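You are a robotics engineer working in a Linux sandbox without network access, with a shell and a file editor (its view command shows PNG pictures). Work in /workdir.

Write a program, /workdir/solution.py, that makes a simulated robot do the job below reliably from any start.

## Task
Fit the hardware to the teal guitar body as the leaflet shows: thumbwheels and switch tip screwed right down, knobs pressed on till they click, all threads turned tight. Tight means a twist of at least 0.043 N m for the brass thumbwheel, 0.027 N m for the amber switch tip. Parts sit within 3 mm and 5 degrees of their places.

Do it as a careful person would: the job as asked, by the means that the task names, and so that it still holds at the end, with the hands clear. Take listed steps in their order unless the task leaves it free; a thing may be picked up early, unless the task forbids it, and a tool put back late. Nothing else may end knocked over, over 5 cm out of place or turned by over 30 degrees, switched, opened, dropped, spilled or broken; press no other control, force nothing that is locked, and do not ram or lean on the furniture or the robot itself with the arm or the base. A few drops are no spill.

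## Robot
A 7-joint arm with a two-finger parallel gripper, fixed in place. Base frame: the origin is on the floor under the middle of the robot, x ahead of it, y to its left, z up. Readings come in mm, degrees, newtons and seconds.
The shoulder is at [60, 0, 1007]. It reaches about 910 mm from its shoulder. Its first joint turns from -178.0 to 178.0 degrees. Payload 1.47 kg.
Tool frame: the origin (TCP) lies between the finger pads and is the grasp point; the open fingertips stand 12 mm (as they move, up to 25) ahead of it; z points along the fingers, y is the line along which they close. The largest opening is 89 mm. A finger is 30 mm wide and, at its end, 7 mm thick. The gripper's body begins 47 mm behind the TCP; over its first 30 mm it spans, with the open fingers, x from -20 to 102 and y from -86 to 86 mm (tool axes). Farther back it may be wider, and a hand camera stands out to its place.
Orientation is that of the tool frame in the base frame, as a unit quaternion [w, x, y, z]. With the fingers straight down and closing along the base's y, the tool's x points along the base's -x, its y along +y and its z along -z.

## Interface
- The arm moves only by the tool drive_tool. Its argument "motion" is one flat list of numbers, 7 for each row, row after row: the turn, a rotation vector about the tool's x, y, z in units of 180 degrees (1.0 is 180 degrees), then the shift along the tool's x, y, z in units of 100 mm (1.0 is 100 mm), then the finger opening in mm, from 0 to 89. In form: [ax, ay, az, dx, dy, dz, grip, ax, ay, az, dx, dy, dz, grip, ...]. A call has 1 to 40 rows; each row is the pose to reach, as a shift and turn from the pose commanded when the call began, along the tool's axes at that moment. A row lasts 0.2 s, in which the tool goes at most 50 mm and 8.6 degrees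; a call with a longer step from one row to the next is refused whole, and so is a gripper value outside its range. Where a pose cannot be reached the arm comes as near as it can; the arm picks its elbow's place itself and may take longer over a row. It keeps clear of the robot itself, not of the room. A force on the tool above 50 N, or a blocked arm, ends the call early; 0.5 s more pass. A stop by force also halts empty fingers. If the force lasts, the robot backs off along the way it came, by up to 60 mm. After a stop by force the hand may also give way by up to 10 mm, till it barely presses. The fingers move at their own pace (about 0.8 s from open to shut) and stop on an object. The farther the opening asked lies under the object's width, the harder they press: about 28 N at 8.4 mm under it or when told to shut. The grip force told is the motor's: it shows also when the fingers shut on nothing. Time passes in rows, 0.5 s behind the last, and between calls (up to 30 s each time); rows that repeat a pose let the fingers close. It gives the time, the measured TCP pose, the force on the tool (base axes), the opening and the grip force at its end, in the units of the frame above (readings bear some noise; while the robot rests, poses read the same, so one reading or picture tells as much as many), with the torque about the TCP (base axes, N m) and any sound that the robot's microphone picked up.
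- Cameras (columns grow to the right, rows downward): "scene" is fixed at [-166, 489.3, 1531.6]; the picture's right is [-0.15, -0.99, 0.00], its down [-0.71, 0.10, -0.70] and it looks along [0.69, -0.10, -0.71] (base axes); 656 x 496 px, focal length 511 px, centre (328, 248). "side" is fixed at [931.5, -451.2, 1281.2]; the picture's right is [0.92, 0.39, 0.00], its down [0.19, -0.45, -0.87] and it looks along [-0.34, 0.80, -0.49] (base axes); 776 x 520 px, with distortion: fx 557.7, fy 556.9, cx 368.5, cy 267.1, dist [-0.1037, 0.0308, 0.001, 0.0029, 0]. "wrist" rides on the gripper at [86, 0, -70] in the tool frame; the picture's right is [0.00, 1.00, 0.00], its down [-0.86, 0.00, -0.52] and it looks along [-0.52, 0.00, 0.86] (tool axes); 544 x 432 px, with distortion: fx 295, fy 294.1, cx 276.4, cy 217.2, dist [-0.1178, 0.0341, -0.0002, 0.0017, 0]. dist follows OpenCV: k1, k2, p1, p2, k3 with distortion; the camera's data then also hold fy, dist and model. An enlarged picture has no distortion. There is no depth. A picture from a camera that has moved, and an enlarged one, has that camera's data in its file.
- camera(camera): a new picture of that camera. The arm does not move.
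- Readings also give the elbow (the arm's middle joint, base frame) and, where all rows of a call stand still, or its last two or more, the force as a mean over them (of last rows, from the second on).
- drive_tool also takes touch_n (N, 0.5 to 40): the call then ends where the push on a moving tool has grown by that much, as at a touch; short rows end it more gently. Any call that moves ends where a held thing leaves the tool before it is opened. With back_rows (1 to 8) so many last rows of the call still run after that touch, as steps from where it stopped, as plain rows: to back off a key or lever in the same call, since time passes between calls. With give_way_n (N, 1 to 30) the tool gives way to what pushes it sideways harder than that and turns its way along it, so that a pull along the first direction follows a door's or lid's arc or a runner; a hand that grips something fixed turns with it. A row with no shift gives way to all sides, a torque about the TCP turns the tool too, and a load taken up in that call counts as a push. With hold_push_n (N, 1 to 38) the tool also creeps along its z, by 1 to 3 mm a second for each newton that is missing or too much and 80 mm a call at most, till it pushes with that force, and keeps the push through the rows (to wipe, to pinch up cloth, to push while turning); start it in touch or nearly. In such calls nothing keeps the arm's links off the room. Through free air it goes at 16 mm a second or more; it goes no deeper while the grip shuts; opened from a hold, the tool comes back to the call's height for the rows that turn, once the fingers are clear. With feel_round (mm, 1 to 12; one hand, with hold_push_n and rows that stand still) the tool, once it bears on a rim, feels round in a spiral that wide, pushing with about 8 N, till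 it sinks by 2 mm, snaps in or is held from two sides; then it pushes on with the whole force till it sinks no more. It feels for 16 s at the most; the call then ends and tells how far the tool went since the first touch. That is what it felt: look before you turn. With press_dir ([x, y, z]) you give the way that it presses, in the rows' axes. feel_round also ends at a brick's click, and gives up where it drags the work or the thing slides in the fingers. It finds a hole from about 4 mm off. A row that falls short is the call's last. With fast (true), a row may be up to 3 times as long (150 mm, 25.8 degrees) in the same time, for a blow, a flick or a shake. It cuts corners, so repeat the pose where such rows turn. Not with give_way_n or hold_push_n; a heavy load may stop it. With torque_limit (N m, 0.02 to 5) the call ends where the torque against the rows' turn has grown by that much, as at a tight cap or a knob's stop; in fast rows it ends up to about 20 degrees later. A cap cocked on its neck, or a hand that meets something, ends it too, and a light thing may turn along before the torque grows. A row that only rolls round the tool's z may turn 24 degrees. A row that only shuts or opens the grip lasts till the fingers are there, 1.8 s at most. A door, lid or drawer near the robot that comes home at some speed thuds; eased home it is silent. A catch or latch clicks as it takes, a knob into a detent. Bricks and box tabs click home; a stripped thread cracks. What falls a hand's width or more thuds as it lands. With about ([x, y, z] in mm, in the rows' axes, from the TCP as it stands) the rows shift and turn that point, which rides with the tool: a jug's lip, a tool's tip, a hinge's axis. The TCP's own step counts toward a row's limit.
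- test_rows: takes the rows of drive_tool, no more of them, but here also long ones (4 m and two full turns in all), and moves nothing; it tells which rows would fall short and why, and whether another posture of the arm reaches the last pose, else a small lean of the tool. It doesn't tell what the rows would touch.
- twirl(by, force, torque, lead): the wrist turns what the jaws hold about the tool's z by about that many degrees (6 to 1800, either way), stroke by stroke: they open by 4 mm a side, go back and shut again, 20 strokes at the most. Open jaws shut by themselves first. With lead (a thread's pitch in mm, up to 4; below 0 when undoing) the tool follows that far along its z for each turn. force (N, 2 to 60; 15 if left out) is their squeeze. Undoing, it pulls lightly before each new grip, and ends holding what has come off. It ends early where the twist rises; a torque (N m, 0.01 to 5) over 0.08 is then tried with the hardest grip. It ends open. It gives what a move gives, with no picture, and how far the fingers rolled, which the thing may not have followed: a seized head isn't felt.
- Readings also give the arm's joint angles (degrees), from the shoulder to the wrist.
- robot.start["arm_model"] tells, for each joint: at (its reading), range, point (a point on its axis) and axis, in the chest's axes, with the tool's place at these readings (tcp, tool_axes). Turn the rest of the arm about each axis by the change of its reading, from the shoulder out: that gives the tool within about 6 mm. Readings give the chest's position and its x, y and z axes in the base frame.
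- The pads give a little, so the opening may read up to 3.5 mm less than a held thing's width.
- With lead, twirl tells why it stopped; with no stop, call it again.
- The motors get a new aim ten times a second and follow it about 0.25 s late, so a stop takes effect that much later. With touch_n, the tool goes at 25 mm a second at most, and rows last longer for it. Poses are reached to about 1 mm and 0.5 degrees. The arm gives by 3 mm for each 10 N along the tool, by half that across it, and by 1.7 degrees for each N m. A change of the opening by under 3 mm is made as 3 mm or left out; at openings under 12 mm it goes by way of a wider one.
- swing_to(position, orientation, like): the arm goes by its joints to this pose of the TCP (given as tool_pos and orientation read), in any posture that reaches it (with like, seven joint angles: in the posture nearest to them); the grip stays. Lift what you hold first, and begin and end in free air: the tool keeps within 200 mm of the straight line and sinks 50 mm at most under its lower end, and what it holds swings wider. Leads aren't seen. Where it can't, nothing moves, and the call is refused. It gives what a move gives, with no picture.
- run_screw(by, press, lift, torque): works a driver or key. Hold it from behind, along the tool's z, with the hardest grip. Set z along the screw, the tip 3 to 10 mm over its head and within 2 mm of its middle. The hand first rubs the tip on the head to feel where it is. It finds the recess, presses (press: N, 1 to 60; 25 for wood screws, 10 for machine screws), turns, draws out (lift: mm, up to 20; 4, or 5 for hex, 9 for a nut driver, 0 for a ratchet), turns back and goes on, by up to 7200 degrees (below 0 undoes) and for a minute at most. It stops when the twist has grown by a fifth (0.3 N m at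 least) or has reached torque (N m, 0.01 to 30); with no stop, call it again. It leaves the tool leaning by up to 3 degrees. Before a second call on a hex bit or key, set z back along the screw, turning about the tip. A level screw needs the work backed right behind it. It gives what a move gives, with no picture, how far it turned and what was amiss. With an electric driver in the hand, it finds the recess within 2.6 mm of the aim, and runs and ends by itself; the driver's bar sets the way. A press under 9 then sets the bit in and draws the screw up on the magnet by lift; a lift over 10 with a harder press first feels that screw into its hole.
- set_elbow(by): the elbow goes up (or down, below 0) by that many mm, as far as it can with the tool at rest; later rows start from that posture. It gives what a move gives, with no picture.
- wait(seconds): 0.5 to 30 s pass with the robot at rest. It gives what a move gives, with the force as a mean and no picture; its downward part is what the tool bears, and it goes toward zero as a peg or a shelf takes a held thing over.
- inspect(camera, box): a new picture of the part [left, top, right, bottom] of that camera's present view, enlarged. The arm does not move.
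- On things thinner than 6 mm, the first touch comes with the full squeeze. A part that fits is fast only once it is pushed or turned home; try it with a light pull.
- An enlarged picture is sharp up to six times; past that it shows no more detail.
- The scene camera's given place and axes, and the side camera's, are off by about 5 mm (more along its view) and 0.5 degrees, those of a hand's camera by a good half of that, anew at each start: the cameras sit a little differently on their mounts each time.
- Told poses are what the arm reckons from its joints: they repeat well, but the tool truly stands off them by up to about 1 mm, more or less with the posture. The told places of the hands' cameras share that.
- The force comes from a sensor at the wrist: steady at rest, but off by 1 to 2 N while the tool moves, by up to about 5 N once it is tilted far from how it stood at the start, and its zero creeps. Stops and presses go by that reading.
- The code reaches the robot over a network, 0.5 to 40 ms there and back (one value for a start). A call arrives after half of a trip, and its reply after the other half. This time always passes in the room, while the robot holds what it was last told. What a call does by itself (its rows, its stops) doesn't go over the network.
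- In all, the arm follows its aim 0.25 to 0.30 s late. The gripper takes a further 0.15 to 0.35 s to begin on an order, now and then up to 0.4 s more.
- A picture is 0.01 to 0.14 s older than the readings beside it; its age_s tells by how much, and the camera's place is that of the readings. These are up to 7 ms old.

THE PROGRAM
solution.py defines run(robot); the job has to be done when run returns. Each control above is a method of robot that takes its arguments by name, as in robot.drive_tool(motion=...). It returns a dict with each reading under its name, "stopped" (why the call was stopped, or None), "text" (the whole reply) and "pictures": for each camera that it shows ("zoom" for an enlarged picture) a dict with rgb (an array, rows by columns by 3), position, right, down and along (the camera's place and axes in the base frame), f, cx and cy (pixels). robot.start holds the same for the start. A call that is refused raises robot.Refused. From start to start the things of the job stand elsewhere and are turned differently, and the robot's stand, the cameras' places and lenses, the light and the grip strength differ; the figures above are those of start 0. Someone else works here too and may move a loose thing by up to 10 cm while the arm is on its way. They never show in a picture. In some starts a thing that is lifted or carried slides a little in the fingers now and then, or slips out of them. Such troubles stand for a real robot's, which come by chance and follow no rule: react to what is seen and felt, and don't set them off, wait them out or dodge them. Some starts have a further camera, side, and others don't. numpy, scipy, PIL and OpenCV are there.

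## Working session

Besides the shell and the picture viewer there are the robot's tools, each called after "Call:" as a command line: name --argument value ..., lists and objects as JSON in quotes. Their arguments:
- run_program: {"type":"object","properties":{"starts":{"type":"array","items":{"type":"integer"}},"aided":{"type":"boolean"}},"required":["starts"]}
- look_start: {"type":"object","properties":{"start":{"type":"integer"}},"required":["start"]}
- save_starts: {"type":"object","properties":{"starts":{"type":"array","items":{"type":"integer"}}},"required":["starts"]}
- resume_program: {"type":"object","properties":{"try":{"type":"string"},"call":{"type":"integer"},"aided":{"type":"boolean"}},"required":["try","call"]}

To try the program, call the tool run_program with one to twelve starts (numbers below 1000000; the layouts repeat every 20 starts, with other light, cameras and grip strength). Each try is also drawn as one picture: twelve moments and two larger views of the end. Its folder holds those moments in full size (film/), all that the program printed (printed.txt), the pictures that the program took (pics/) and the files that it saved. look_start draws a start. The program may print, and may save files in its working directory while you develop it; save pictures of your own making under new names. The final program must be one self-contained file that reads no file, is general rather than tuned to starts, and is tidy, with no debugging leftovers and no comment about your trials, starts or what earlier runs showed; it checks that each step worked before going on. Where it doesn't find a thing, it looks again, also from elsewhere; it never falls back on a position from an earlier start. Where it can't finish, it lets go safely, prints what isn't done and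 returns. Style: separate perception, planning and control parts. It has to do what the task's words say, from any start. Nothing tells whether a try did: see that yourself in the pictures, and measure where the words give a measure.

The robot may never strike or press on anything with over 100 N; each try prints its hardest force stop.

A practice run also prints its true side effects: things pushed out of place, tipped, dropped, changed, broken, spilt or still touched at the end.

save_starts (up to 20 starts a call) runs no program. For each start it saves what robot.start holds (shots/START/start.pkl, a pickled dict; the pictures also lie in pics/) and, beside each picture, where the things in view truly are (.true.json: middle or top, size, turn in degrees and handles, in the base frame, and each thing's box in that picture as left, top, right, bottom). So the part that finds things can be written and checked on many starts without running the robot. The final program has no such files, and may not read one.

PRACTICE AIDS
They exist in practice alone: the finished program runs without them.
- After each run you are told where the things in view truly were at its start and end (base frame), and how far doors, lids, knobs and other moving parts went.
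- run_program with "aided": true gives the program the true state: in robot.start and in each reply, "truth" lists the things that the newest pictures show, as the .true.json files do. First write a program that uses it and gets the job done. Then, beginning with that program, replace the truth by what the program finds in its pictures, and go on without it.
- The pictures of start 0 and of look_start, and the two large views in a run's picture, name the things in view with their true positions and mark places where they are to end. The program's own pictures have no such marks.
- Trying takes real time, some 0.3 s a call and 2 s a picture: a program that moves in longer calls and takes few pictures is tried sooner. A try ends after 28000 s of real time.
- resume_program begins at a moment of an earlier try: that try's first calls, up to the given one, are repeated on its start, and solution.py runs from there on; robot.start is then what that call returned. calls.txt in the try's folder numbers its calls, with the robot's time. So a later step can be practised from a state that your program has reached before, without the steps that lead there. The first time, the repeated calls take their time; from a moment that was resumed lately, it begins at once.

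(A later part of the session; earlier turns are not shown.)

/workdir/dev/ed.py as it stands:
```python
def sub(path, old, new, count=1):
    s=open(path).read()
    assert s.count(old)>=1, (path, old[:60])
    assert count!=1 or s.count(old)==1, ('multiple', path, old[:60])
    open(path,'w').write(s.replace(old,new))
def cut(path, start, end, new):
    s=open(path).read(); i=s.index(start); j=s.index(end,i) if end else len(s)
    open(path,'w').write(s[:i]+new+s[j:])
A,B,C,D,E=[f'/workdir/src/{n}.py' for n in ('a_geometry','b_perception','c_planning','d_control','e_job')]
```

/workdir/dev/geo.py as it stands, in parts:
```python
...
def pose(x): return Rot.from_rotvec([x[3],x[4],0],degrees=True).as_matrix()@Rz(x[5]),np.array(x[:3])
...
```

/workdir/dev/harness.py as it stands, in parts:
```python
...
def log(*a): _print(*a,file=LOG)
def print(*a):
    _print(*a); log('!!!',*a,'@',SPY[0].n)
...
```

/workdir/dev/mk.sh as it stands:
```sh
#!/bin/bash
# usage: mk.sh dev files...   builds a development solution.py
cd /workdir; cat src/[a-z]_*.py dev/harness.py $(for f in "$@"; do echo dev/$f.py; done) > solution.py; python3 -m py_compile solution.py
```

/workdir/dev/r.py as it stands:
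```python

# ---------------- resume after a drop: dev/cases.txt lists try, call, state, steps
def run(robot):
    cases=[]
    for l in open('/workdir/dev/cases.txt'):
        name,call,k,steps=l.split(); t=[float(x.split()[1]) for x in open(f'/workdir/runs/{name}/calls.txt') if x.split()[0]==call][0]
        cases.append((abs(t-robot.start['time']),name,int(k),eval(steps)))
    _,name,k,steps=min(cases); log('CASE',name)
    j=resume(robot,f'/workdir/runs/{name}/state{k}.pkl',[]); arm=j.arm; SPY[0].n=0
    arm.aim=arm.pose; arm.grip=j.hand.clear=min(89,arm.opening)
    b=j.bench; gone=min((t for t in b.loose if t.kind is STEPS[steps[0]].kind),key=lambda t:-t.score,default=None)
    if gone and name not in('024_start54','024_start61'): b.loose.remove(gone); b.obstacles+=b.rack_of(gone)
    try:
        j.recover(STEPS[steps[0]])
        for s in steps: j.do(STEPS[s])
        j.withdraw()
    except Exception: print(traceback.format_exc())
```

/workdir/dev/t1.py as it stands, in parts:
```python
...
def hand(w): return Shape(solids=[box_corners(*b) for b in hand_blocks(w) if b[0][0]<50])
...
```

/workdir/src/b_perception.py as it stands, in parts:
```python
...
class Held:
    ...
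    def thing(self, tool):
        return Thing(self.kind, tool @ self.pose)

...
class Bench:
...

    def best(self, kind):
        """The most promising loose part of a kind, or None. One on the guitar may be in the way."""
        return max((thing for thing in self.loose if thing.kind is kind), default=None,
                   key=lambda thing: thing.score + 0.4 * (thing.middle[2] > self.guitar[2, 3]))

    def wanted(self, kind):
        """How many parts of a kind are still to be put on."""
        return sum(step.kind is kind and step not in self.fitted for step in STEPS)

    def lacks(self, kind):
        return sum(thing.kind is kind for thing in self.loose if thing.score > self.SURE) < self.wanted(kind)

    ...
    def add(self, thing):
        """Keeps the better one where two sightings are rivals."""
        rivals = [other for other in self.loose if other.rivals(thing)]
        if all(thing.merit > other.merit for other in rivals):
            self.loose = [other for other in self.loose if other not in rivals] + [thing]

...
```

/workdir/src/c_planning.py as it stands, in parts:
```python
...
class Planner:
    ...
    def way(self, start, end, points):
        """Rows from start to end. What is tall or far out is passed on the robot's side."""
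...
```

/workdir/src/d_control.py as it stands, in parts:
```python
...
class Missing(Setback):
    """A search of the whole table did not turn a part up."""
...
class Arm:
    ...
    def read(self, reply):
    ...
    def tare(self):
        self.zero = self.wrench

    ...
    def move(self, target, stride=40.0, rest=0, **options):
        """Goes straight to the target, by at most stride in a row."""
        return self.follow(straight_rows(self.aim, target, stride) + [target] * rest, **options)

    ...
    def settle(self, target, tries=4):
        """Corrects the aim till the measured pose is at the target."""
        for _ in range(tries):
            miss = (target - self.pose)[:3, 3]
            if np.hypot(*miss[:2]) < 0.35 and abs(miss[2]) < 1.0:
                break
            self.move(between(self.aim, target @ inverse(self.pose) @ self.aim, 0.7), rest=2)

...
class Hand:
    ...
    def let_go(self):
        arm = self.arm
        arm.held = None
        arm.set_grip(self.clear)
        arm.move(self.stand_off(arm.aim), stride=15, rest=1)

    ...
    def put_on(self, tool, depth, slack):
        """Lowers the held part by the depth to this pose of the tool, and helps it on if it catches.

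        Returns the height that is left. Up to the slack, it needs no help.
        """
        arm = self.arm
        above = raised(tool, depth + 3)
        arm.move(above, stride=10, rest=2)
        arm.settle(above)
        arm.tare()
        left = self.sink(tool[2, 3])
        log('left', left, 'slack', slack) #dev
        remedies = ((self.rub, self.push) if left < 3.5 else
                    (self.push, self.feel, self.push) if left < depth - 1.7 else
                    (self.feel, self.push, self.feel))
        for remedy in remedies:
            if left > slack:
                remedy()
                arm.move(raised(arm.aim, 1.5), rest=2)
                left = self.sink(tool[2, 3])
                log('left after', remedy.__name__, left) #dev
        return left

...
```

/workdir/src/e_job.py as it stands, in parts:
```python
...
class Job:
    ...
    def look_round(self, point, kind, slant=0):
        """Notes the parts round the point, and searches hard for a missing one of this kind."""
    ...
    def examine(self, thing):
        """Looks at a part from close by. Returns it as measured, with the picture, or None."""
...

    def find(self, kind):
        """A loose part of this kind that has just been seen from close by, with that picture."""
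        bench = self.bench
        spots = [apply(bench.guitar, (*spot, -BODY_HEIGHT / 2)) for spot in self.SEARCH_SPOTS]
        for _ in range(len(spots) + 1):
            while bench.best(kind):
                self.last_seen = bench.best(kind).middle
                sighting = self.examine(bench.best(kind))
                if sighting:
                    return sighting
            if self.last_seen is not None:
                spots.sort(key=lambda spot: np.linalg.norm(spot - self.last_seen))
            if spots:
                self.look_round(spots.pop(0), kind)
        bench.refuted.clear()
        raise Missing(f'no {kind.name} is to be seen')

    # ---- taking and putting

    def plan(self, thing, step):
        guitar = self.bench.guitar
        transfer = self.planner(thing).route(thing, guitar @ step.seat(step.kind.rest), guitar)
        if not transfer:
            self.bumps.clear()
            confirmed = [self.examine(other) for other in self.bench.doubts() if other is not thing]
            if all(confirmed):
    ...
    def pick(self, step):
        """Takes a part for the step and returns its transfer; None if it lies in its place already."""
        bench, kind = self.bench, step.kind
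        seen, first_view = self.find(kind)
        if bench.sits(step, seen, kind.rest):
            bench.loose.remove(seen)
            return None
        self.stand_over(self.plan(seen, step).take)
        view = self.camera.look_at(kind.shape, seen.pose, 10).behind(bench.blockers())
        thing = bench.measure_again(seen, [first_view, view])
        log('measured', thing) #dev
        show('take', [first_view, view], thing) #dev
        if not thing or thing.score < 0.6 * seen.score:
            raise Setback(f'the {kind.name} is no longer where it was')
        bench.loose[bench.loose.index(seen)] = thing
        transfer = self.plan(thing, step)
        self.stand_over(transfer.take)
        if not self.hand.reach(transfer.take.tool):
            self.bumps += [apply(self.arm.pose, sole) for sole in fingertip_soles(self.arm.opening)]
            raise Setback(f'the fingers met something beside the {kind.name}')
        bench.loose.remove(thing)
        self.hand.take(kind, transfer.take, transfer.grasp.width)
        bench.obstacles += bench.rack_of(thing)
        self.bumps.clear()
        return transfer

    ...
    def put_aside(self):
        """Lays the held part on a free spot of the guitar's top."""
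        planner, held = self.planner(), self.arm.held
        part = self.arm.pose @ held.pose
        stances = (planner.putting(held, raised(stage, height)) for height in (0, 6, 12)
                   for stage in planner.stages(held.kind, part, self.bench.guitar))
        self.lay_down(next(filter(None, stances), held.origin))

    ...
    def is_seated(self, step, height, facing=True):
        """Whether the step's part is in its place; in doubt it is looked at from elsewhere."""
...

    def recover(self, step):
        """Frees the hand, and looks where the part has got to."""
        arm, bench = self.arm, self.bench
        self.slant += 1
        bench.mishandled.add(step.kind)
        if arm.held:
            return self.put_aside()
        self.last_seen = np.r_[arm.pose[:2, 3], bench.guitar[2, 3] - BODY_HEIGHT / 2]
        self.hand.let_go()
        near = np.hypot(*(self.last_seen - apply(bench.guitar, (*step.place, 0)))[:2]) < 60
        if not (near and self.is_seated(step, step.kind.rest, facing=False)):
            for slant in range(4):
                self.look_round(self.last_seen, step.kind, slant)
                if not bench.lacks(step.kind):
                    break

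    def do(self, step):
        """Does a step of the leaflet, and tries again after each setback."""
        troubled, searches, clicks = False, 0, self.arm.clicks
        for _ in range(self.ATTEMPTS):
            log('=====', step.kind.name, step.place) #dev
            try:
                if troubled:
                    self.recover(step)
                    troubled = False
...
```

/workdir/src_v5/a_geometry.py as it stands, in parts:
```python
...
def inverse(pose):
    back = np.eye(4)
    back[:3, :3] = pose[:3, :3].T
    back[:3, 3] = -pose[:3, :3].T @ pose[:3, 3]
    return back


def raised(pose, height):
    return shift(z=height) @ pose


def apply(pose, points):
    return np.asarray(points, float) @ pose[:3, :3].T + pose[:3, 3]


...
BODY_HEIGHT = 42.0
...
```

```bash
cd /workdir && grep -n "\.best(\|\.find(" src/*.py dev/harness.py dev/r.py dev/f?.py; cat > /tmp/p1.py <<'EOF'
import sys; sys.path.insert(0,'/workdir/dev')
from ed import *
cut(B,'    def best(self, kind):','    def wanted(self, kind):','''    def best(self, step):
        """The most promising loose part for a step, or None. One on the guitar may be in the way."""
        def promise(thing):
            x, y, z = apply(inverse(self.guitar), thing.middle)
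            return thing.score + (z > 0) * max(0.4, 1 - np.hypot(x - step.place[0], y - step.place[1]) / 200)
        return max((thing for thing in self.loose if thing.kind is step.kind), key=promise, default=None)

''')
cut(E,'    def find(self, kind):','    # ---- taking and putting','''    def find(self, step):
        """A loose part for the step that has just been seen from close by, with that picture."""
        bench = self.bench
        spots = [apply(bench.guitar, (*spot, -BODY_HEIGHT / 2)) for spot in self.SEARCH_SPOTS]
        for _ in range(len(spots) + 1):
            while bench.best(step):
                self.last_seen = bench.best(step).middle
                sighting = self.examine(bench.best(step))
                if sighting:
                    return sighting
            if self.last_seen is not None:
                spots.sort(key=lambda spot: np.linalg.norm(spot - self.last_seen))
            if spots:
                self.look_round(spots.pop(0), step.kind)
        bench.refuted.clear()
        raise Missing(f'no {step.kind.name} is to be seen')

''')
sub(E,'self.find(kind)','self.find(step)')
cut(E,'    def recover(self, step):','    def do(self, step):','''    def recover(self, step):
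        """Frees the hand, and looks where the part has got to and whether a lost one lies in its way."""
        arm, bench = self.arm, self.bench
        self.slant += 1
        bench.mishandled.add(step.kind)
        place = apply(bench.guitar, (*step.place, 0))
        spots = [place, place]
        if arm.held:
            self.put_aside()
        else:
            self.last_seen = np.r_[arm.pose[:2, 3], bench.guitar[2, 3] - BODY_HEIGHT / 2]
            self.hand.let_go()
            if np.hypot(*(self.last_seen - place)[:2]) < 60 and self.is_seated(step, step.kind.rest, facing=False):
                return
            self.look_round(self.last_seen, step.kind)
            spots = [self.last_seen, place] * 2
        for slant, spot in enumerate(spots, 1):
            if bench.lacks(step.kind):
                self.look_round(spot, step.kind, slant)

''')
sub(D,'''        above = raised(tool, depth + 3)
        arm.move(above, stride=10, rest=2)
        arm.settle(above)
''','''        above = raised(tool, depth + 3)
        arm.tare()
        if not arm.move(above, stride=5, rest=2, touch_n=5):
            return np.inf
        arm.settle(above)
''')
EOF
python3 /tmp/p1.py && grep -n "def viewpoint" -A22 src/c_planning.py
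```

```text
src/e_job.py:164:            while bench.best(kind):
src/e_job.py:165:                self.last_seen = bench.best(kind).middle
src/e_job.py:166:                sighting = self.examine(bench.best(kind))
src/e_job.py:213:        seen, first_view = self.find(kind)
dev/f2.py:16:    j.bench.mishandled.add(step.kind); t=j.bench.best(step.kind); j.bench.loose.remove(t); j.last_seen=t.middle
413:    def viewpoint(self, mount, point, distance, yaw=None, slant=0):
414-        """A pose of the tool from which its camera has the point in the middle, or None.
415-
416-        The camera's side is toward yaw if that can be. Each slant gives another direction of view.
417-        """
418-        bearing = self.kinematics.bearing(point)
419-        yaws = [bearing + turned for turned in np.roll((0, 35, -35), -slant)]
420-        pitches = np.roll((31, 20, 40, 10, 50, 0), -slant)
421-        choices = [] if yaw is None or abs(wrap(yaw - bearing)) > 70 else [(yaw, 24), (yaw, 31)]
422-        for limit in (1.0, 4.0):
423-            for yaw, pitch in choices + list(itertools.product(yaws, pitches)):
424-                pose = aimed_pose(mount, point, distance, yaw, pitch)
425-                lift = max(0, 15 - self.relief.clearance(apply(pose, hand_points(89)), 8))
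426-                if lift < 60 and self.kinematics.strain(raised(pose, lift)) < limit:
427-                    return raised(pose, lift)
428-        return None
429-
430-    def leg(self, start, end, points):
431-        """Rows round the robot that rise as far as these points of the tool's frame need to clear things."""
432-        poses = [start] + self.kinematics.arc(start, end, 10)
433-        levels = np.array([pose[2, 3] for pose in poses])
434-        needed = levels + [10 - self.relief.clearance(apply(pose, points), 6) for pose in poses]
435-        apart = 10 * abs(np.arange(len(poses))[:, None] - np.arange(len(poses)))
```

```bash
cd /workdir && python3 - <<'EOF'
import sys; sys.path.insert(0,'/workdir/dev')
from ed import *
sub(D,'''        arm.tare()
        if not arm.move(above, stride=5, rest=2, touch_n=5):''','''        if not arm.move(above, stride=5, rest=2, touch_n=5):''')
sub('/workdir/dev/f2.py','j.bench.best(step.kind)','j.bench.best(step)')
EOF
grep -q 'ATTEMPTS' dev/r.py || sed -i '2a Job.ATTEMPTS=6' dev/r.py; head -5 dev/r.py; dev/mk.sh r; head -3 runs/043_start93/calls.txt; dev/L 043_start93 255 300 200 -q | head -50
```

```text
# ---------------- resume after a drop: dev/cases.txt lists try, call, state, steps
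Job.ATTEMPTS=6
def run(robot):
    cases=[]
1 0.1 s camera
2 1.3 s drive_tool
3 4.4 s swing_to
  T 258 ring 404,2,810 y90 t10
  T 259 ring 405,2,819 y90 t10
  T 260 ring 400,1,812 y90 t1
held [ 0.94 2.07 -1.07 1.26 0.23 -0.11] 0.54 [ 0.09 -0.94 -5.01 -1.44 0.25 0.4 ] 0.88
track [ 1.07 -0.05 0.1 -0. -0. 0.03] 0.61
seat [-0.45 -0.56 -0. 0. -0. 0.14] 0.76
  T 263 ring 414,0,786 y-91 t0 | ring 409,2,803 y90 t6
  T 266 ring 413,2,796 y89 t6
[266] drive 11r g41.0 touch_n=5 t1546.4 p[410.1,-1.7,822.8] F[-0.7,-4.2,1.9] T0.0 w39.2/2.1 ['stopped in row 7: touch']
!!! Trying again: the part slipped out of the fingers. @ 266

===== pickup ring (0, 0)
  T 267 ring 412,1,794 y89 t0
track [-0.51 0.3 -0.03 0. 0. 0.03] 0.66
check [ 1.05 1.41 -3.86 -0.32 0.62 0.13] 0.59
seek ring(-0.3,0.8,14.0 t0 s1.00) ring(-0.9,1.1,14.4 t2 s0.82)
seek ring(0.6,10.0,14.0 t22 s1.00) ring(-1.1,1.2,12.1 t5 s0.70)
seek ring(0.8,-10.5,14.0 t22 s1.00) None
seek ring(42.7,-1.8,14.0 t17 s1.00) None
seek ring(43.6,7.4,14.0 t17 s1.00) None
seek ring(-0.5,18.1,14.0 t17 s1.00) ring(-1.1,11.5,12.3 t5 s0.60)
seek ring(43.8,-10.0,14.0 t17 s1.00) None
seek ring(7.8,1.9,14.0 t22 s1.00) ring(4.5,1.0,3.7 t0 s0.58)
seek ring(0.7,0.8,14.0 t45 s1.00) ring(-0.9,1.3,17.5 t0 s0.55)
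seek ring(-1.5,11.0,14.0 t35 s1.00) None
seek ring(-0.2,-7.7,24.0 t35 s1.00) None
seek ring(43.7,-0.8,14.0 t35 s1.00) None
seek ring(43.6,10.5,14.0 t35 s1.00) None
seek ring(-0.1,-16.5,24.0 t35 s1.00) None
seek ring(43.8,-10.0,14.0 t35 s1.00) None
seek ring(1.5,20.2,14.0 t35 s1.00) None
round [410.1 -1.7 761.21] bridg(-318.4,73.1,-27.5 t0 s0.76) tailp(-317.1,119.4,-28.5 t0 s0.67) knob(-320.5,-19.1,-25.3 t0 s0.90) knob(-375.0,-31.0,-25.3 t0 s0.81) tip(-248.3,-4.3,-28.6 t90 s0.69) plat
seek ring(0.5,-1.4,14.0 t0 s1.00) ring(-0.7,0.5,14.0 t1 s0.71)
seek ring(0.3,7.8,14.0 t17 s1.00) ring(-0.9,4.0,23.0 t0 s0.58)
seek ring(-0.5,-9.6,14.0 t0 s1.00) ring(-0.9,0.0,23.0 t0 s0.57)
seek ring(0.2,17.0,14.0 t17 s1.00) None
seek ring(-0.7,-15.1,24.0 t17 s1.00) None
seek ring(43.5,-6.0,14.0 t17 s1.00) None
seek ring(43.4,4.2,14.0 t17 s1.00) None
seek ring(8.6,-0.3,14.0 t22 s1.00) None
seek ring(0.1,2.5,24.0 t45 s1.00) ring(-0.9,0.0,23.0 t0 s0.58)
seek ring(0.6,-14.7,14.0 t35 s1.00) None
seek ring(0.3,8.8,14.0 t35 s1.00) ring(-0.9,4.0,23.0 t0 s0.58)
seek ring(-1.6,-22.0,24.0 t35 s1.00) None
seek ring(-0.8,18.0,14.0 t35 s1.00) None
seek ring(-3.8,-4.4,24.0 t35 s1.00) ring(-0.9,-0.0,23.0 t0 s0.57)
seek ring(44.4,6.3,14.0 t35 s1.00) None
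seek ring(40.2,-4.9,24.0 t35 s1.00) None
round [410.1 -1.7 761.21] bridg(-318.4,73.1,-27.5 t0 s0.76) tailp(-317.1,119.4,-28.5 t0 s0.67) knob(-320.5,-19.1,-25.3 t0 s0.90) knob(-375.0,-31.0,-25.3 t0 s0.81) tip(-248.3,-4.3,-28.6 t90 s0.69) plat
seek ring(141.0,-0.4,18.0 t17 s1.00) None
```

Call:
resume_program --try "041_start93" --call 259 --aided true

```text
start 93: the program ran to its end; ended at 1726 s after 636 calls; force stops 0; side effects: pickup ring is still touched; picture: runs/044_start93/film.png
truly, at the start (base frame, mm): teal guitar body middle [414.0, -6.0, 773.0], turned -91.0 degrees; black bridge pickup middle [506.0, -275.0, 761.0], turned -83.0 degrees; cream pickup ring middle [370.0, -310.0, 752.0], turned -90.0 degrees; gold neck pickup middle [474.0, -354.0, 761.0], turned -157.0 degrees; cream pickup ring middle [339.0, -413.0, 752.0], turned -6.0 degrees; six-saddle bridge middle [489.0, 317.0, 755.0], turned -2.0 degrees; black tailpiece middle [535.0, 315.0, 754.0], turned -2.0 degrees; white control plate middle [343.0, 322.0, 757.0], turned -92.0 degrees; brass thumbwheel middle [446.0, 359.0, 757.0], turned -92.0 degrees; black dome knob middle [386.0, 375.0, 757.0], turned 77.0 degrees; brass thumbwheel middle [443.0, 279.0, 757.0], turned -92.0 degrees; black dome knob middle [397.0, 320.0, 757.0], turned -92.0 degrees; amber switch tip middle [411.0, 248.0, 754.0], turned 157.0 degrees; hardware board middle [433.0, 319.0, 750.0], turned -92.0 degrees
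truly, at the end (base frame, mm): teal guitar body middle [371.0, -30.0, 773.0], turned -89.0 degrees; black bridge pickup middle [370.0, -16.0, 783.0], turned -89.0 degrees; cream pickup ring middle [370.0, -16.0, 786.0], turned -88.0 degrees; gold neck pickup middle [373.0, -100.0, 783.0], turned -89.0 degrees; cream pickup ring middle [383.0, 44.0, 853.0], turned 91.0 degrees; six-saddle bridge middle [489.0, 317.0, 755.0], turned -2.0 degrees; black tailpiece middle [535.0, 316.0, 754.0], turned -2.0 degrees; white control plate middle [343.0, 323.0, 757.0], turned -92.0 degrees; brass thumbwheel middle [407.0, 37.0, 789.0], turned -128.0 degrees; black dome knob middle [386.0, 375.0, 757.0], turned 77.0 degrees; brass thumbwheel middle [333.0, 36.0, 789.0], turned -114.0 degrees; black dome knob middle [397.0, 321.0, 757.0], turned -92.0 degrees; amber switch tip middle [409.0, 246.0, 754.0], turned -107.0 degrees; hardware board middle [432.0, 320.0, 750.0], turned -92.0 degrees; pickup board middle [430.0, -350.0, 744.0], turned -90.0 degrees; guitar hardware leaflet middle [810.0, -43.0, 873.0], turned -75.0 degrees
Trying again: the pickup ring did not go onto its place.
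Trying again: the pickup ring did not go onto its place.
Trying again: the pickup ring did not go onto its place.
Trying again: the pickup ring did not go onto its place.
Trying again: the pickup ring did not go onto its place.
Trying again: the pickup ring did not go onto its place.
Traceback (most recent call last):
  File "solution.py", line 2688, in run
    for s in steps: j.do(STEPS[s])
                    ~~~~^^^^^^^^^^
  File "solution.py", line 2655, in _job_do
    return _do(self,step)
  File "solution.py", line 2558, in do
    raise Setback(f'the {step.kind.name} could not be fitted')
<run_path>.Setback: the pickup ring could not be fitted
```

```bash
cd /workdir && dev/L 044_start93 255 400 210 -q | grep -v '^seek' | head -130
```

```text
[256] drive 7r g41.0 touch_n=5 t1114.4 p[391.0,-5.9,814.4] F[2.5,0.6,-1.1] T-0.04 w46.8/24.5 ['stopped in row 3: touch']
[258] drive 6r g41.0 touch_n=5 t1116.5 p[390.7,-5.7,814.4] F[3.3,-0.1,-0.8] T-0.07 w46.8/23.7 ['stopped in row 2: touch']
left after feel 9.70
[262] drive 6r g41.0 touch_n=5 t1122.0 p[391.1,-5.9,814.2] F[3.1,0.9,-0.4] T-0.05 w46.8/23.9 ['stopped in row 3: touch']
[264] drive 6r g41.0 touch_n=5 t1124.0 p[390.9,-5.8,814.2] F[3.7,0.3,-0.8] T-0.07 w46.8/24.3 ['stopped in row 3: touch']
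left after push 9.70
  T 266 pickup 395,-6,786 y-89 t6 | ring 393,-6,801 y91 t0
  T 267 ring 392,-5,810 y91 t1
  T 268 ring 383,-4,841 y91 t1
held [-0.31 0.32 0.48 0.09 -0.07 0.02] 0.96 [-0.31 0.38 0.57 0.15 -0.11 0.02] 0.96
track [ 2.11 -2.48 0.07 -0. 0. -0.01] 0.65
  T 271 ring 408,54,852 y91 t10
guitar [394.78 -6.09 781.91 0. 0.01 -88.99] 0.60
  T 274 ring 381,-6,841 y91 t1
held [ 0.4 0.26 0.35 -0.02 -0.06 0.07] 0.92 [ 0.4 0.31 0.41 0.01 -0.1 0.08] 0.92
track [ 0.08 0.13 0.08 -0. 0. -0.06] 0.66
seat [ 0.46 -0.73 0.01 0. 0. -0.01] 0.61
  T 280 ring 395,-6,802 y91 t0
[282] drive 11r g41.0 touch_n=5 t1143.7 p[391.3,-6.0,814.0] F[-0.1,0.1,0.2] T-0.01 w46.8/24.8 ['stopped in row 7: touch']
[284] drive 6r g41.0 touch_n=5 t1145.8 p[391.7,-5.9,814.0] F[0.0,0.1,0.1] T-0.02 w46.8/24.3 ['stopped in row 3: touch']
left 9.26 slack 1.73
  T 286 ring 396,-6,794 y91 t0
[288] drive 6r g41.0 touch_n=5 t1151.4 p[391.3,-6.2,814.2] F[0.0,0.1,0.8] T-0.02 w46.8/23.9 ['stopped in row 3: touch']
[290] drive 6r g41.0 touch_n=5 t1153.6 p[391.0,-5.9,814.0] F[1.0,0.4,0.4] T-0.03 w46.8/24.3 ['stopped in row 3: touch']
left after push 9.66
  T 292 body 393,-23,773 y-89 t0 | pickup 393,-9,783 y-89 t0 | ring 393,-9,786 y-88 t0 | pickup 395,-93,783 y-89 t0 | ring 392,-10,794 y91 t0 | thumbw 429,44,789 y-128 t0 | thumbw 355,42,789 y-114 t0
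[292] drive 3r g41.0 hold_push_n=8 feel_round=4 t1171.8 p[389.2,-10.3,813.5] F[0.1,-0.1,7.8] T0.1 w46.8/24.5 ['the tool went since the first touch: [-1.8, -4.3, -0.4]']
[294] drive 7r g41.0 touch_n=5 t1174.1 p[388.5,-10.5,813.7] F[1.4,0.5,-0.3] T0.04 w46.8/24.5 ['stopped in row 3: touch']
[296] drive 6r g41.0 touch_n=5 t1176.2 p[388.5,-10.4,813.7] F[1.1,2.2,0.0] T0.07 w46.8/24.7 ['stopped in row 3: touch']
left after feel 8.96
[300] drive 6r g41.0 touch_n=5 t1181.6 p[388.6,-10.0,813.7] F[2.4,-0.4,-0.8] T0.02 w46.8/23.6 ['stopped in row 2: touch']
[302] drive 6r g41.0 touch_n=5 t1183.8 p[388.5,-10.2,813.7] F[3.4,0.5,-1.1] T0.08 w46.8/23.9 ['stopped in row 3: touch']
left after push 8.96
  T 304 pickup 392,-9,786 y-89 t5 | ring 391,-10,800 y90 t0
  T 305 ring 390,-10,810 y90 t0
held [ 0.03 -0.31 0.09 0.14 -0.16 -0.11] 0.92 [ 0.03 -0.3 0.1 0.14 -0.26 -0.11] 0.92
track [ 3.38 -2.9 0.01 -0. 0. 0.34] 0.63
  T 309 ring 405,51,853 y91 t10
guitar [392.08 -9.34 782.12 0. 0.01 -88.61] 0.60
!!! Trying again: the pickup ring did not go onto its place. @ 311

===== pickup ring (0, 0)
  T 312 ring 494,53,794 y91 t2
  T 314 ring 494,54,787 y91 t1
[314] drive 12r g41.0 touch_n=5 t1196.5 p[491.7,53.5,810.9] F[0.1,0.2,0.9] T0.01 w46.8/24.5 ['stopped in row 7: touch']
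[316] drive 8r g41.0 touch_n=5 t1198.8 p[491.9,53.5,810.9] F[0.6,-0.4,0.8] T0.0 w46.8/24.3 ['stopped in row 3: touch']
lays [(0, 0.87, 185)]
examine ring(-59.7,103.9,9.9 t0 s1.00) ring(-60.1,103.6,3.7 t0 s0.87)
plan w47 f1.5 c1.4 o59/59 p0/-0 r6/-3 at [494.15 53.3 806.69]
[323] set_e by=300 t1208.4 p[439.4,3.2,894.3] F[-0.1,-0.3,-0.4] T-0.01 w88.8/0.1 ['out of reach, approached as far as the arm can: row 1']
lays [(0, np.float64(0.92), 203)]
measured ring(-59.6,103.6,4.7 t0 s0.92)
plan w47 f0.5 c1.4 o59/59 p0/-0 r6/-3 at [494.21 52.76 806.65]
  T 329 ring 495,53,793 y91 t0
  T 330 ring 495,53,802 y91 t0
  T 331 ring 381,-10,840 y91 t0
held [ 0.35 0.17 -0.19 -0.03 0. 0.34] 0.93 [ 0.36 0.14 -0.23 -0.06 -0.02 0.37] 0.93
track [ 0.28 -0.06 -0. -0. 0. -0.07] 0.63
seat [ 0.43 -0.96 0.01 0. 0. -0.16] 0.68
  T 334 ring 392,-9,802 y91 t0
[335] drive 11r g41.0 touch_n=5 t1229.5 p[391.0,-10.1,814.4] F[0.3,0.0,-0.3] T-0.01 w46.8/24.4 ['stopped in row 8: touch']
[337] drive 6r g41.0 touch_n=5 t1231.7 p[390.8,-9.9,814.4] F[0.2,-0.2,-0.4] T-0.01 w46.8/24.3 ['stopped in row 3: touch']
left 8.67 slack 1.1
[341] drive 6r g41.0 touch_n=5 t1237.1 p[390.7,-9.3,814.6] F[0.4,-0.1,-0.3] T-0.02 w46.8/23.9 ['stopped in row 2: touch']
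[343] drive 6r g41.0 touch_n=5 t1239.3 p[390.2,-9.5,814.5] F[1.1,0.1,-0.3] T-0.02 w46.8/24.5 ['stopped in row 3: touch']
left after push 9.27
  T 345 body 388,-25,773 y-88 t0 | pickup 387,-11,783 y-88 t0 | ring 387,-11,786 y-88 t0 | pickup 391,-96,783 y-88 t0 | ring 386,-11,794 y91 t0 | thumbw 423,42,789 y-127 t0 | thumbw 349,39,789 y-113 t0
[345] drive 3r g41.0 hold_push_n=8 feel_round=4 t1257.5 p[385.0,-11.3,814.1] F[3.2,-1.2,5.4] T0.1 w46.8/24.3 ['the tool went since the first touch: [-5.7, -1.3, -0.4]']
[347] drive 7r g41.0 touch_n=5 t1259.8 p[385.0,-11.2,814.3] F[3.1,0.0,-0.3] T0.04 w46.8/24.6 ['stopped in row 3: touch']
[349] drive 6r g41.0 touch_n=5 t1262.0 p[385.0,-11.0,814.3] F[3.1,-0.1,-0.8] T0.05 w46.8/24.3 ['stopped in row 3: touch']
left after feel 9.17
[353] drive 5r g41.0 touch_n=5 t1267.6 p[385.3,-11.2,814.4] F[3.5,-0.6,-0.4] T0.04 w46.8/24.2 ['stopped in row 3: touch']
[355] drive 6r g41.0 touch_n=5 t1269.7 p[385.5,-11.1,814.3] F[3.5,-0.5,-0.3] T0.04 w46.8/24.5 ['stopped in row 3: touch']
left after push 9.07
  T 357 pickup 387,-11,786 y-88 t6 | ring 385,-11,801 y91 t0
  T 358 ring 384,-11,810 y91 t1
  T 359 ring 378,-10,841 y91 t0
held [-0.18 -0.07 0.36 0.43 -0. -0.05] 0.96 [-0.18 -0.01 0.44 0.48 0.01 -0.06] 0.96
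track [ 2.21 -4.92 -0. -0. 0. 0.44] 0.49
guitar [386.59 -12.22 781.81 0. 0.01 -87.91] 0.66
  T 365 ring 373,-12,841 y92 t1
held [-0.14 -0.33 0.23 0.05 0.02 -0.12] 0.95 [-0.14 -0.3 0.27 0.08 0.04 -0.13] 0.95
track [-0.41 -0.13 0.1 -0. 0. -0.08] 0.66
seat [-0.04 -0.57 0. 0. -0. -0.39] 0.65
  T 370 ring 387,-12,802 y92 t0
[373] drive 11r g41.0 touch_n=5 t1289.3 p[385.7,-11.0,814.3] F[-0.1,-0.1,0.4] T-0.01 w46.8/24.4 ['stopped in row 7: touch']
[375] drive 6r g41.0 touch_n=5 t1291.6 p[386.1,-10.9,814.4] F[0.2,-0.3,0.2] T-0.02 w46.8/24.0 ['stopped in row 3: touch']
left 9.47 slack 1.26
  T 377 ring 388,-11,794 y92 t0
[379] drive 6r g41.0 touch_n=5 t1297.1 p[385.4,-10.8,814.3] F[0.1,-0.1,0.3] T-0.03 w46.8/23.9 ['stopped in row 3: touch']
[381] drive 6r g41.0 touch_n=5 t1299.3 p[385.0,-10.8,814.3] F[0.8,-0.1,-0.4] T-0.01 w46.8/24.0 ['stopped in row 3: touch']
left after push 9.57
  T 383 body 386,-28,773 y-89 t0 | pickup 385,-14,783 y-88 t0 | ring 386,-14,786 y-89 t0 | pickup 388,-98,783 y-89 t0 | ring 385,-13,794 y92 t0 | thumbw 421,39,789 y-127 t0 | thumbw 347,37,789 y-113 t0
[383] drive 3r g41.0 hold_push_n=8 feel_round=4 t1317.5 p[383.7,-13.5,813.7] F[1.9,2.0,7.4] T-0.06 w46.8/24.6 ['the tool went since the first touch: [-1.5, -2.3, -0.3]']
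[385] drive 7r g41.0 touch_n=5 t1319.9 p[383.6,-13.9,813.7] F[0.7,0.1,0.0] T-0.05 w46.8/24.3 ['stopped in row 3: touch']
[387] drive 6r g41.0 touch_n=5 t1322.0 p[383.7,-13.8,813.7] F[0.0,0.4,-0.1] T-0.01 w46.8/24.5 ['stopped in row 3: touch']
left after feel 8.77
[391] drive 6r g41.0 touch_n=5 t1327.5 p[383.8,-14.5,813.7] F[0.6,0.2,-0.7] T-0.02 w46.8/24.7 ['stopped in row 3: touch']
[393] drive 6r g41.0 touch_n=5 t1329.7 p[383.6,-14.2,813.7] F[1.3,-0.2,-0.3] T-0.04 w46.8/24.4 ['stopped in row 3: touch']
left after push 8.87
  T 395 pickup 385,-14,786 y-88 t5 | ring 383,-13,801 y92 t0
  T 396 ring 384,-14,810 y92 t0
held [ 0.38 0.28 0.15 0.36 -0.03 0.09] 0.93 [ 0.38 0.31 0.18 0.37 -0.05 0.1 ] 0.93
track [ 2.45 -1.56 0.09 -0. 0. -0.35] 0.63
seat [ 0.62 -0.93 0.02 -0. 0. -0.13] 0.63
  T 400 ring 383,-15,803 y92 t0
```

```bash
cd /workdir && dev/L 044_start93 0 256 260 -q | grep -v '^seek\|touch\|^lays' | head -90; grep -c '^round' runs/044_start93/log.txt; grep -n "^RING\|^BLACK_PICKUP\|^STEPS" -A6 src/a_geometry.py | head -50
```

```text
CASE 041_start93
track [ 0.19 0.4 0.13 -0. 0. 0. ] 0.58
check [-0.6 1.32 -3.11 -0.3 0.4 0.1 ] 0.52
round [407.7 8.4 760.29] bridg(-310.5,80.1,-26.8 t0 s0.76) tailp(-309.0,126.4,-27.7 t0 s0.67) knob(-313.0,-12.1,-24.5 t0 s0.90) knob(-367.5,-23.7,-24.6 t0 s0.81) tip(-240.8,2.4,-27.8 t90 s0.69) plate(-314.6,-66.2,-24.6 t0 s0.84) ring(0.0,0.3,12.2 t5 s0.71)
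[7] set_e by=300 t613.7 p[404.3,5.3,924.8] F[-0.1,0.0,0.2] T-0.01 w88.8/0.0 ['out of reach, approached as far as the arm can: row 1']
round [407.7 8.4 760.29] bridg(-310.5,80.1,-26.8 t0 s0.76) tailp(-309.0,126.4,-27.7 t0 s0.67) knob(-313.0,-12.1,-24.5 t0 s0.90) knob(-367.5,-23.7,-24.6 t0 s0.81) tip(-240.8,2.4,-27.8 t90 s0.69) plate(-314.6,-66.2,-24.6 t0 s0.84) ring(0.0,0.3,12.2 t5 s0.71)
round [405.71 6.99 781.29] bridg(-310.5,80.1,-26.8 t0 s0.76) tailp(-309.0,126.4,-27.7 t0 s0.67) knob(-313.0,-12.1,-24.5 t0 s0.90) knob(-367.5,-23.7,-24.6 t0 s0.81) tip(-240.8,2.4,-27.8 t90 s0.69) plate(-314.6,-66.2,-24.6 t0 s0.84) ring(40.6,-165.3,-36.3 t46 s0
round [407.7 8.4 760.29] bridg(-310.5,80.1,-26.8 t0 s0.76) tailp(-309.0,126.4,-27.7 t0 s0.67) knob(-313.0,-12.1,-24.5 t0 s0.90) knob(-367.5,-23.7,-24.6 t0 s0.81) tip(-240.8,2.4,-27.8 t90 s0.69) plate(-314.6,-66.2,-24.6 t0 s0.84) ring(162.5,2.0,-6.4 t13 s0.53) 
STATE 4 call 13 cpu 148
===== pickup ring (0, 0)
examine ring(-0.1,-0.1,13.9 t0 s0.81) ring(-0.1,-0.2,14.0 t0 s0.86)
plan w47 f0.0 c1.1 o59/59 p-0/-0 r1/2 at [406. 6.89 814.81]
measured ring(-0.4,-0.2,13.8 t0 s0.86)
plan w47 f0.0 c1.1 o59/59 p0/-0 r2/2 at [405.82 7.21 814.55]
  T 22 ring 407,7,801 y90 t0
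  T 23 ring 406,7,810 y90 t0
  T 24 ring 394,7,840 y90 t1
held [ 0.69 -0.28 -0.39 -0.29 0.06 -0.14] 0.95 [ 0.69 -0.34 -0.47 -0.34 0.1 -0.15] 0.95
track [-0.33 -0.28 0.09 -0. 0. 0.02] 0.61
seat [ 0.48 -0.58 0.01 0. -0. 0.12] 0.64
left 9.50 slack 1.1
  T 32 ring 408,7,794 y89 t0
left after push 9.70
  T 38 body 404,-9,773 y-90 t0 | pickup 404,5,783 y-90 t0 | ring 404,4,786 y-90 t0 | pickup 404,-79,783 y-90 t0 | ring 403,5,794 y90 t0 | thumbw 441,57,789 y-129 t0 | thumbw 367,57,789 y-115 t0
left after feel 9.30
left after push 9.60
  T 50 pickup 404,5,784 y-90 t2 | ring 403,6,801 y90 t0
  T 51 ring 402,6,810 y90 t0
held [-0.09 -0.37 0.54 -0.17 0.12 0.07] 0.94 [-0.09 -0.28 0.66 -0.1 0.21 0.06] 0.95
track [ 2.58 -2.84 0.11 -0. 0. 0.43] 0.57
  T 55 ring 416,66,852 y90 t9
guitar [402.64 4.24 781.25 0. 0. -89.79] 0.60
  T 58 ring 390,5,840 y90 t1
held [-0.05 -0.09 -0.1 0.04 0.03 -0.09] 0.94 [-0.05 -0.1 -0.12 0.03 0.06 -0.09] 0.94
track [-0.35 0.27 0.1 -0. 0. -0.08] 0.61
seat [-0.03 -0.71 0.01 0. -0. 0.04] 0.74
  T 63 ring 403,5,803 y90 t0
left 9.68 slack 1.36
left after push 10.08
  T 76 body 401,-11,773 y-90 t0 | pickup 400,4,783 y-90 t0 | ring 400,3,786 y-91 t0 | pickup 401,-81,783 y-90 t0 | ring 400,4,794 y90 t0 | thumbw 437,56,789 y-129 t0 | thumbw 363,55,789 y-115 t0
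left after feel 9.38
left after push 9.88
  T 90 pickup 400,3,786 y-90 t5 | ring 398,3,800 y90 t0
  T 91 ring 397,3,810 y90 t1
  T 92 ring 388,5,841 y90 t0
held [0.28 0.06 0.18 0.02 0.07 0.06] 0.92 [0.27 0.09 0.22 0.04 0.12 0.06] 0.92
track [ 1.86 -3.23 0.11 -0. 0. 0.18] 0.61
  T 95 ring 411,63,852 y90 t9
guitar [399.64 2.65 781.6 0. 0. -89.55] 0.60
!!! Trying again: the pickup ring did not go onto its place. @ 97

===== pickup ring (0, 0)
  T 98 ring 491,140,798 y91 t0
  T 100 ring 491,139,786 y90 t0
examine ring(-134.5,92.2,5.2 t0 s1.00) ring(-135.3,92.7,4.0 t0 s0.87)
plan w47 f1.5 c1.4 o59/59 p0/-0 r17/0 at [491.31 138.67 806.47]
measured ring(-134.7,92.4,5.2 t0 s0.93)
plan w47 f0.0 c1.3 o59/59 p0/-0 r17/0 at [490.97 138.1 806.2 ]
  T 114 ring 492,139,794 y91 t0
  T 115 ring 491,139,802 y91 t0
  T 116 ring 388,3,840 y91 t0
held [ 0.01 -0.25 0.01 -0.08 -0.01 0.06] 0.95 [ 0.01 -0.25 0. -0.08 -0.02 0.07] 0.95
track [-0.13 -0.11 0.11 -0. 0. -0.14] 0.62
seat [ 0.06 -0.7 0.01 0. 0. 0.01] 0.65
  T 119 ring 400,4,802 y91 t0
left 9.53 slack 1.53
left after push 9.93
  T 134 body 400,-15,773 y-89 t0 | pickup 400,-1,783 y-91 t1 | ring 400,-1,786 y-90 t0 | pickup 401,-85,783 y-89 t0 | ring 399,-1,794 y89 t0 | thumbw 436,52,789 y-128 t0 | thumbw 362,51,789 y-114 t0
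left after feel 10.43
left after push 9.63
  T 146 pickup 399,-1,786 y-91 t5 | ring 398,-1,800 y89 t0
  T 147 ring 397,-1,810 y89 t1
  T 148 ring 386,4,841 y90 t0
held [ 0.04 0.27 -0.11 0.2 0. 0.15] 0.92 [ 0.04 0.25 -0.13 0.19 -0.01 0.17] 0.92
track [ 4. -0.61 0.07 -0. 0. 0.25] 0.65
  T 151 ring 411,60,852 y90 t9
guitar [398.44 -1.26 781.69 0. 0. -89.25] 0.60
  T 154 ring 385,0,840 y90 t1
held [-0.1 -0.26 0.3 -0.09 0. 0.01] 0.95 [-0.1 -0.21 0.36 -0.05 0.01 0.01] 0.95
track [-0.23 0.18 0.11 -0. 0. -0.16] 0.60
seat [-0.03 -0.67 0. 0. -0. 0. ] 0.64
  T 157 ring 397,0,802 y90 t0
  T 159 ring 399,0,802 y90 t0
left 9.63 slack 1.73
left after push 9.63
  T 172 pickup 399,-3,783 y-89 t0 | ring 399,-3,786 y-90 t0 | ring 398,-4,794 y91 t0 | thumbw 436,50,789 y-128 t0 | thumbw 362,49,789 y-114 t0
  T 173 pickup 401,-87,783 y-89 t0
left after feel 8.93
left after push 9.03
  T 184 pickup 399,-3,786 y-89 t6 | ring 397,-3,801 y91 t0
4
401:BLACK_PICKUP = pickup_kind('black pickup', 'black')
402-GOLD_PICKUP = pickup_kind('gold pickup', 'gold')
403:RING = Kind('pickup ring', 'grey', ring_shape(),
404-            (Hold(47, 92, (0, 7.4)), Hold(10.2, 24, (0, 7.4), True, offset=40.85, cost=2.0)),
405-            entry=14.5, rest=0, home=0)
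406-SADDLES = box_corners((0,), 10.4 * (np.arange(6) - 2.5), (12.45,))
407-BRIDGE = Kind('bridge', 'grey',
408-              bar_shape(6.9, 43.9, 10.7, (-37, 37), 2.8,
409-                        SADDLES[:, None] + box_corners((-2, 2), (-3.8, 3.8), (-1.75, 1.75))),
--
447:STEPS = [*(Step(WHEEL, post) for post in BRIDGE_POSTS), *PICKUP_STEPS,
448-         *(Step(RING, step.place, around=step) for step in PICKUP_STEPS),
449-         Step(BRIDGE, (BRIDGE_POSTS[0][0], 0)), Step(TAILPIECE, (TAIL_STUDS[0][0], 0)),
450-         Step(PLATE, POT_SHAFTS[0], 90), Step(TIP, SWITCH_POST),
451-         *(Step(KNOB, shaft) for shaft in POT_SHAFTS)]
452-
453-
```

```bash
cd /workdir && cat > /tmp/q.py <<'EOF'
import glob,re,collections
C=collections.Counter()
for d in sorted(glob.glob('/workdir/runs/0[23]*_*')+glob.glob('/workdir/runs/04[01]*')):
    try: L=open(d+'/log.txt').read().split('\n')
    except: continue
    seq=[];name=None
    def flush():
        if len(seq)>1 or seq and len(seq[0])>1: print(d.split('/')[-1],name,' || '.join(' '.join(s) for s in seq))
        if seq: C[len(seq)]+=1
    for l in L:
        if l.startswith('====='): flush(); seq=[]; name=l[6:]
        m=re.match(r'left (-?[\d.e-]+)',l)
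        if m: seq.append([f'{float(m.group(1)):.1f}'])
        m=re.match(r'left after (\w+) (-?[\d.e-]+)',l)
        if m and seq: seq[-1].append(f'{m.group(1)}:{float(m.group(2)):.1f}')
    flush()
print(C)
EOF
python3 /tmp/q.py | tail -70
```

```text
021_start43 knob (-80, -105) 10.5 feeling:0.0
021_start45 black pickup (0, 0) 10.2 feeling:-1.7
021_start46 black pickup (0, 0) 8.9 feeling:-3.8
021_start46 gold pickup (85, 0) 10.4 feeling:3.9 feeling:-0.0
021_start46 gold pickup (85, 0) 15.7 feeling:11.4 feeling:3.2 || 9.5 feeling:-2.0
021_start46 pickup ring (0, 0) 14.2 feeling:-0.2
021_start46 bridge (-52, 0) 14.6 feeling:-0.5
021_start46 tailpiece (-102, 0) 16.9 feeling:-0.9
021_start46 switch tip (-30, -105) 7.0 feeling:-0.5
021_start46 switch tip (-30, -105) 7.6 feeling:-0.4
023_start47 gold pickup (85, 0) 10.3 push:10.0 feel:-1.2
023_start47 knob (-80, -105) 1.5 rub:1.2 push:1.3
023_start47 knob (-130, -105) 1.4 rub:1.1 push:1.3
023_start48 gold pickup (85, 0) 9.3 push:-0.6
023_start49 black pickup (0, 0) 9.6 push:-1.1
023_start50 gold pickup (85, 0) 10.0 push:0.2
023_start52 black pickup (0, 0) 8.9 push:-1.6
023_start57 black pickup (0, 0) 9.1 push:-1.5
023_start57 knob (-130, -105) 13.0 feel:0.0
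023_start58 black pickup (0, 0) 10.2 push:-1.2
023_start58 knob (-80, -105) 1.2 rub:1.0
023_start58 knob (-130, -105) 12.8 feel:1.0
024_start53 bridge (-52, 0) 1.5 rub:1.4 push:1.2
024_start53 knob (-130, -105) 1.1 rub:0.8
024_start61 black pickup (0, 0) 9.5 push:-0.6
024_start61 gold pickup (85, 0) 9.1 push:-0.0
030_start61 knob (-130, -105) 12.2 feel:-0.5
031_start63 black pickup (0, 0) 9.6 push:-1.3
031_start64 black pickup (0, 0) 8.7 push:-1.4
031_start64 gold pickup (85, 0) 8.9 push:-0.4
031_start65 thumbwheel (-52, -37) 15.9 feel:-0.9
031_start65 black pickup (0, 0) 9.1 push:-1.5
031_start66 black pickup (0, 0) 9.1 push:-1.1
031_start67 black pickup (0, 0) 9.7 push:-1.5
031_start67 pickup ring (0, 0) 3.8 push:3.7 feel:0.3
031_start68 black pickup (0, 0) 9.2 push:-1.6
031_start69 black pickup (0, 0) 8.5 push:-1.9
031_start71 pickup ring (0, 0) 1.4 rub:1.0
031_start71 bridge (-52, 0) 1.7 rub:1.8 push:1.8
031_start71 knob (-80, -105) 9.9 feel:-0.2
031_start72 black pickup (0, 0) 9.3 push:-1.1
033_start72 black pickup (0, 0) 9.3 push:0.1
033_start72 gold pickup (85, 0) 1.9 rub:1.6
035_start69 black pickup (0, 0) 7.4 push:0.3
035_start69 gold pickup (85, 0) 1.2 rub:1.0
035_start69 tailpiece (-102, 0) 1.8 rub:1.5 push:1.6
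036_start75 black pickup (0, 0) 8.7 push:-0.0
036_start75 switch tip (-30, -105) 5.4 push:-0.9
036_start76 black pickup (0, 0) 9.5 push:0.4
036_start76 knob (-80, -105) 10.1 feel:-0.4
036_start77 knob (-130, -105) 12.2 feel:0.5
036_start78 black pickup (0, 0) 10.0 push:0.9
036_start78 knob (-130, -105) 3.5 rub:2.0 push:0.7
036_start79 black pickup (0, 0) 9.4 push:-0.0
036_start79 switch tip (-30, -105) 7.3 feel:-0.2
036_start80 black pickup (0, 0) 9.3 push:1.6
036_start81 black pickup (0, 0) 9.2 push:0.6
036_start82 thumbwheel (-52, 37) 15.3 push:-1.5
036_start83 bridge (-52, 0) 1.9 rub:1.9 push:1.9
036_start83 knob (-80, -105) 10.3 feel:-0.4
036_start84 black pickup (0, 0) 10.1 push:0.3
037_start101 knob (-80, -105) 13.1 feel:0.8
037_start102 knob (-80, -105) 14.8 feel:13.6 push:13.9 feel:10.8 || 15.4 feel:13.6 push:13.4 feel:-1.4
037_start102 knob (-80, -105) 15.9 feel:-2.1
037_start104 knob (-80, -105) 14.9 feel:9.9 push:10.1 feel:-2.7
037_start104 knob (-80, -105) 12.1 feel:-3.3
038_start102 knob (-80, -105) 14.8 feel:7.4 push:0.3
040_start112 knob (-130, -105) 11.1 feel:1.3
040_start113 knob (-80, -105) 10.7 feel:0.5
Counter({1: 565, 2: 2, 3: 1})
```

```bash
cd /workdir && cat > /tmp/p2.py <<'EOF'
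import sys; sys.path.insert(0,'/workdir/dev')
from ed import *
cut(E,'    def recover(self, step):','    def do(self, step):','''    def recover(self, step):
        """Frees the hand, and looks where the part has got to and whether a lost one lies in its way."""
        arm, bench, kind = self.arm, self.bench, step.kind
        self.slant += 1
        bench.mishandled.add(kind)
        place = apply(bench.guitar, (*step.place, 0))
        self.last_seen = np.r_[arm.pose[:2, 3], place[2] - BODY_HEIGHT / 2]
        held = arm.held
        if held:
            self.put_aside()
        else:
            self.hand.let_go()
        near = np.hypot(*(self.last_seen - place)[:2]) < 60
        if near and (not held or bench.wanted(kind) > 1) and self.is_seated(step, kind.rest, facing=False):
            return
        for slant, spot in enumerate((self.last_seen, self.last_seen, place, self.last_seen, place)):
            if bench.lacks(kind) or slant == 0 and not held:
                self.look_round(spot, kind, slant)

''')
EOF
python3 /tmp/p2.py
cat > dev/fp.py <<'EOF'

# ---------------- looks at each empty place, to see whether it is taken for filled
_do4=Job.do; CHECKED=set()
def _do5(self,step):
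    if step not in CHECKED and step not in self.bench.fitted:
        CHECKED.add(step); loose=list(self.bench.loose)
        log('EMPTY',step.kind.name,step.place)
        if self.is_seated(step,step.kind.rest,facing=False): print('FALSE SEATED',step.kind.name); self.bench.fitted.pop(step)
        if len(self.bench.loose)!=len(loose): print('FALSE THING',step.kind.name)
        self.bench.loose=loose
    return _do4(self,step)
Job.do=_do5
EOF
dev/mk.sh r
```

```text
(no output)
```

Call:
resume_program --try "041_start93" --call 259 --aided true

```text
start 93: the program ran to its end; ended at 935 s after 164 calls; force stops 0; side effects: none; picture: runs/045_start93/film.png
truly, at the start (base frame, mm): teal guitar body middle [414.0, -6.0, 773.0], turned -91.0 degrees; black bridge pickup middle [506.0, -275.0, 761.0], turned -83.0 degrees; cream pickup ring middle [370.0, -310.0, 752.0], turned -90.0 degrees; gold neck pickup middle [474.0, -354.0, 761.0], turned -157.0 degrees; cream pickup ring middle [339.0, -413.0, 752.0], turned -6.0 degrees; six-saddle bridge middle [489.0, 317.0, 755.0], turned -2.0 degrees; black tailpiece middle [535.0, 315.0, 754.0], turned -2.0 degrees; white control plate middle [343.0, 322.0, 757.0], turned -92.0 degrees; brass thumbwheel middle [446.0, 359.0, 757.0], turned -92.0 degrees; black dome knob middle [386.0, 375.0, 757.0], turned 77.0 degrees; brass thumbwheel middle [443.0, 279.0, 757.0], turned -92.0 degrees; black dome knob middle [397.0, 320.0, 757.0], turned -92.0 degrees; amber switch tip middle [411.0, 248.0, 754.0], turned 157.0 degrees; hardware board middle [433.0, 319.0, 750.0], turned -92.0 degrees
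truly, at the end (base frame, mm): teal guitar body middle [396.0, -13.0, 773.0], turned -90.0 degrees; black bridge pickup middle [395.0, 0.0, 783.0], turned -90.0 degrees; cream pickup ring middle [395.0, 1.0, 786.0], turned -90.0 degrees; gold neck pickup middle [397.0, -83.0, 783.0], turned -90.0 degrees; cream pickup ring middle [397.0, -84.0, 786.0], turned 90.0 degrees; six-saddle bridge middle [489.0, 317.0, 755.0], turned -2.0 degrees; black tailpiece middle [535.0, 316.0, 754.0], turned -2.0 degrees; white control plate middle [343.0, 323.0, 757.0], turned -92.0 degrees; brass thumbwheel middle [433.0, 53.0, 789.0], turned -129.0 degrees; black dome knob middle [386.0, 375.0, 757.0], turned 77.0 degrees; brass thumbwheel middle [359.0, 53.0, 789.0], turned -115.0 degrees; black dome knob middle [397.0, 321.0, 757.0], turned -92.0 degrees; amber switch tip middle [409.0, 246.0, 754.0], turned -107.0 degrees; pickup board middle [430.0, -350.0, 744.0], turned -90.0 degrees; guitar hardware leaflet middle [810.0, -43.0, 873.0], turned -75.0 degrees
Trying again: the pickup ring did not go onto its place.
```

```bash
cd /workdir && dev/mk.sh fp
```

```text
(no output)
```

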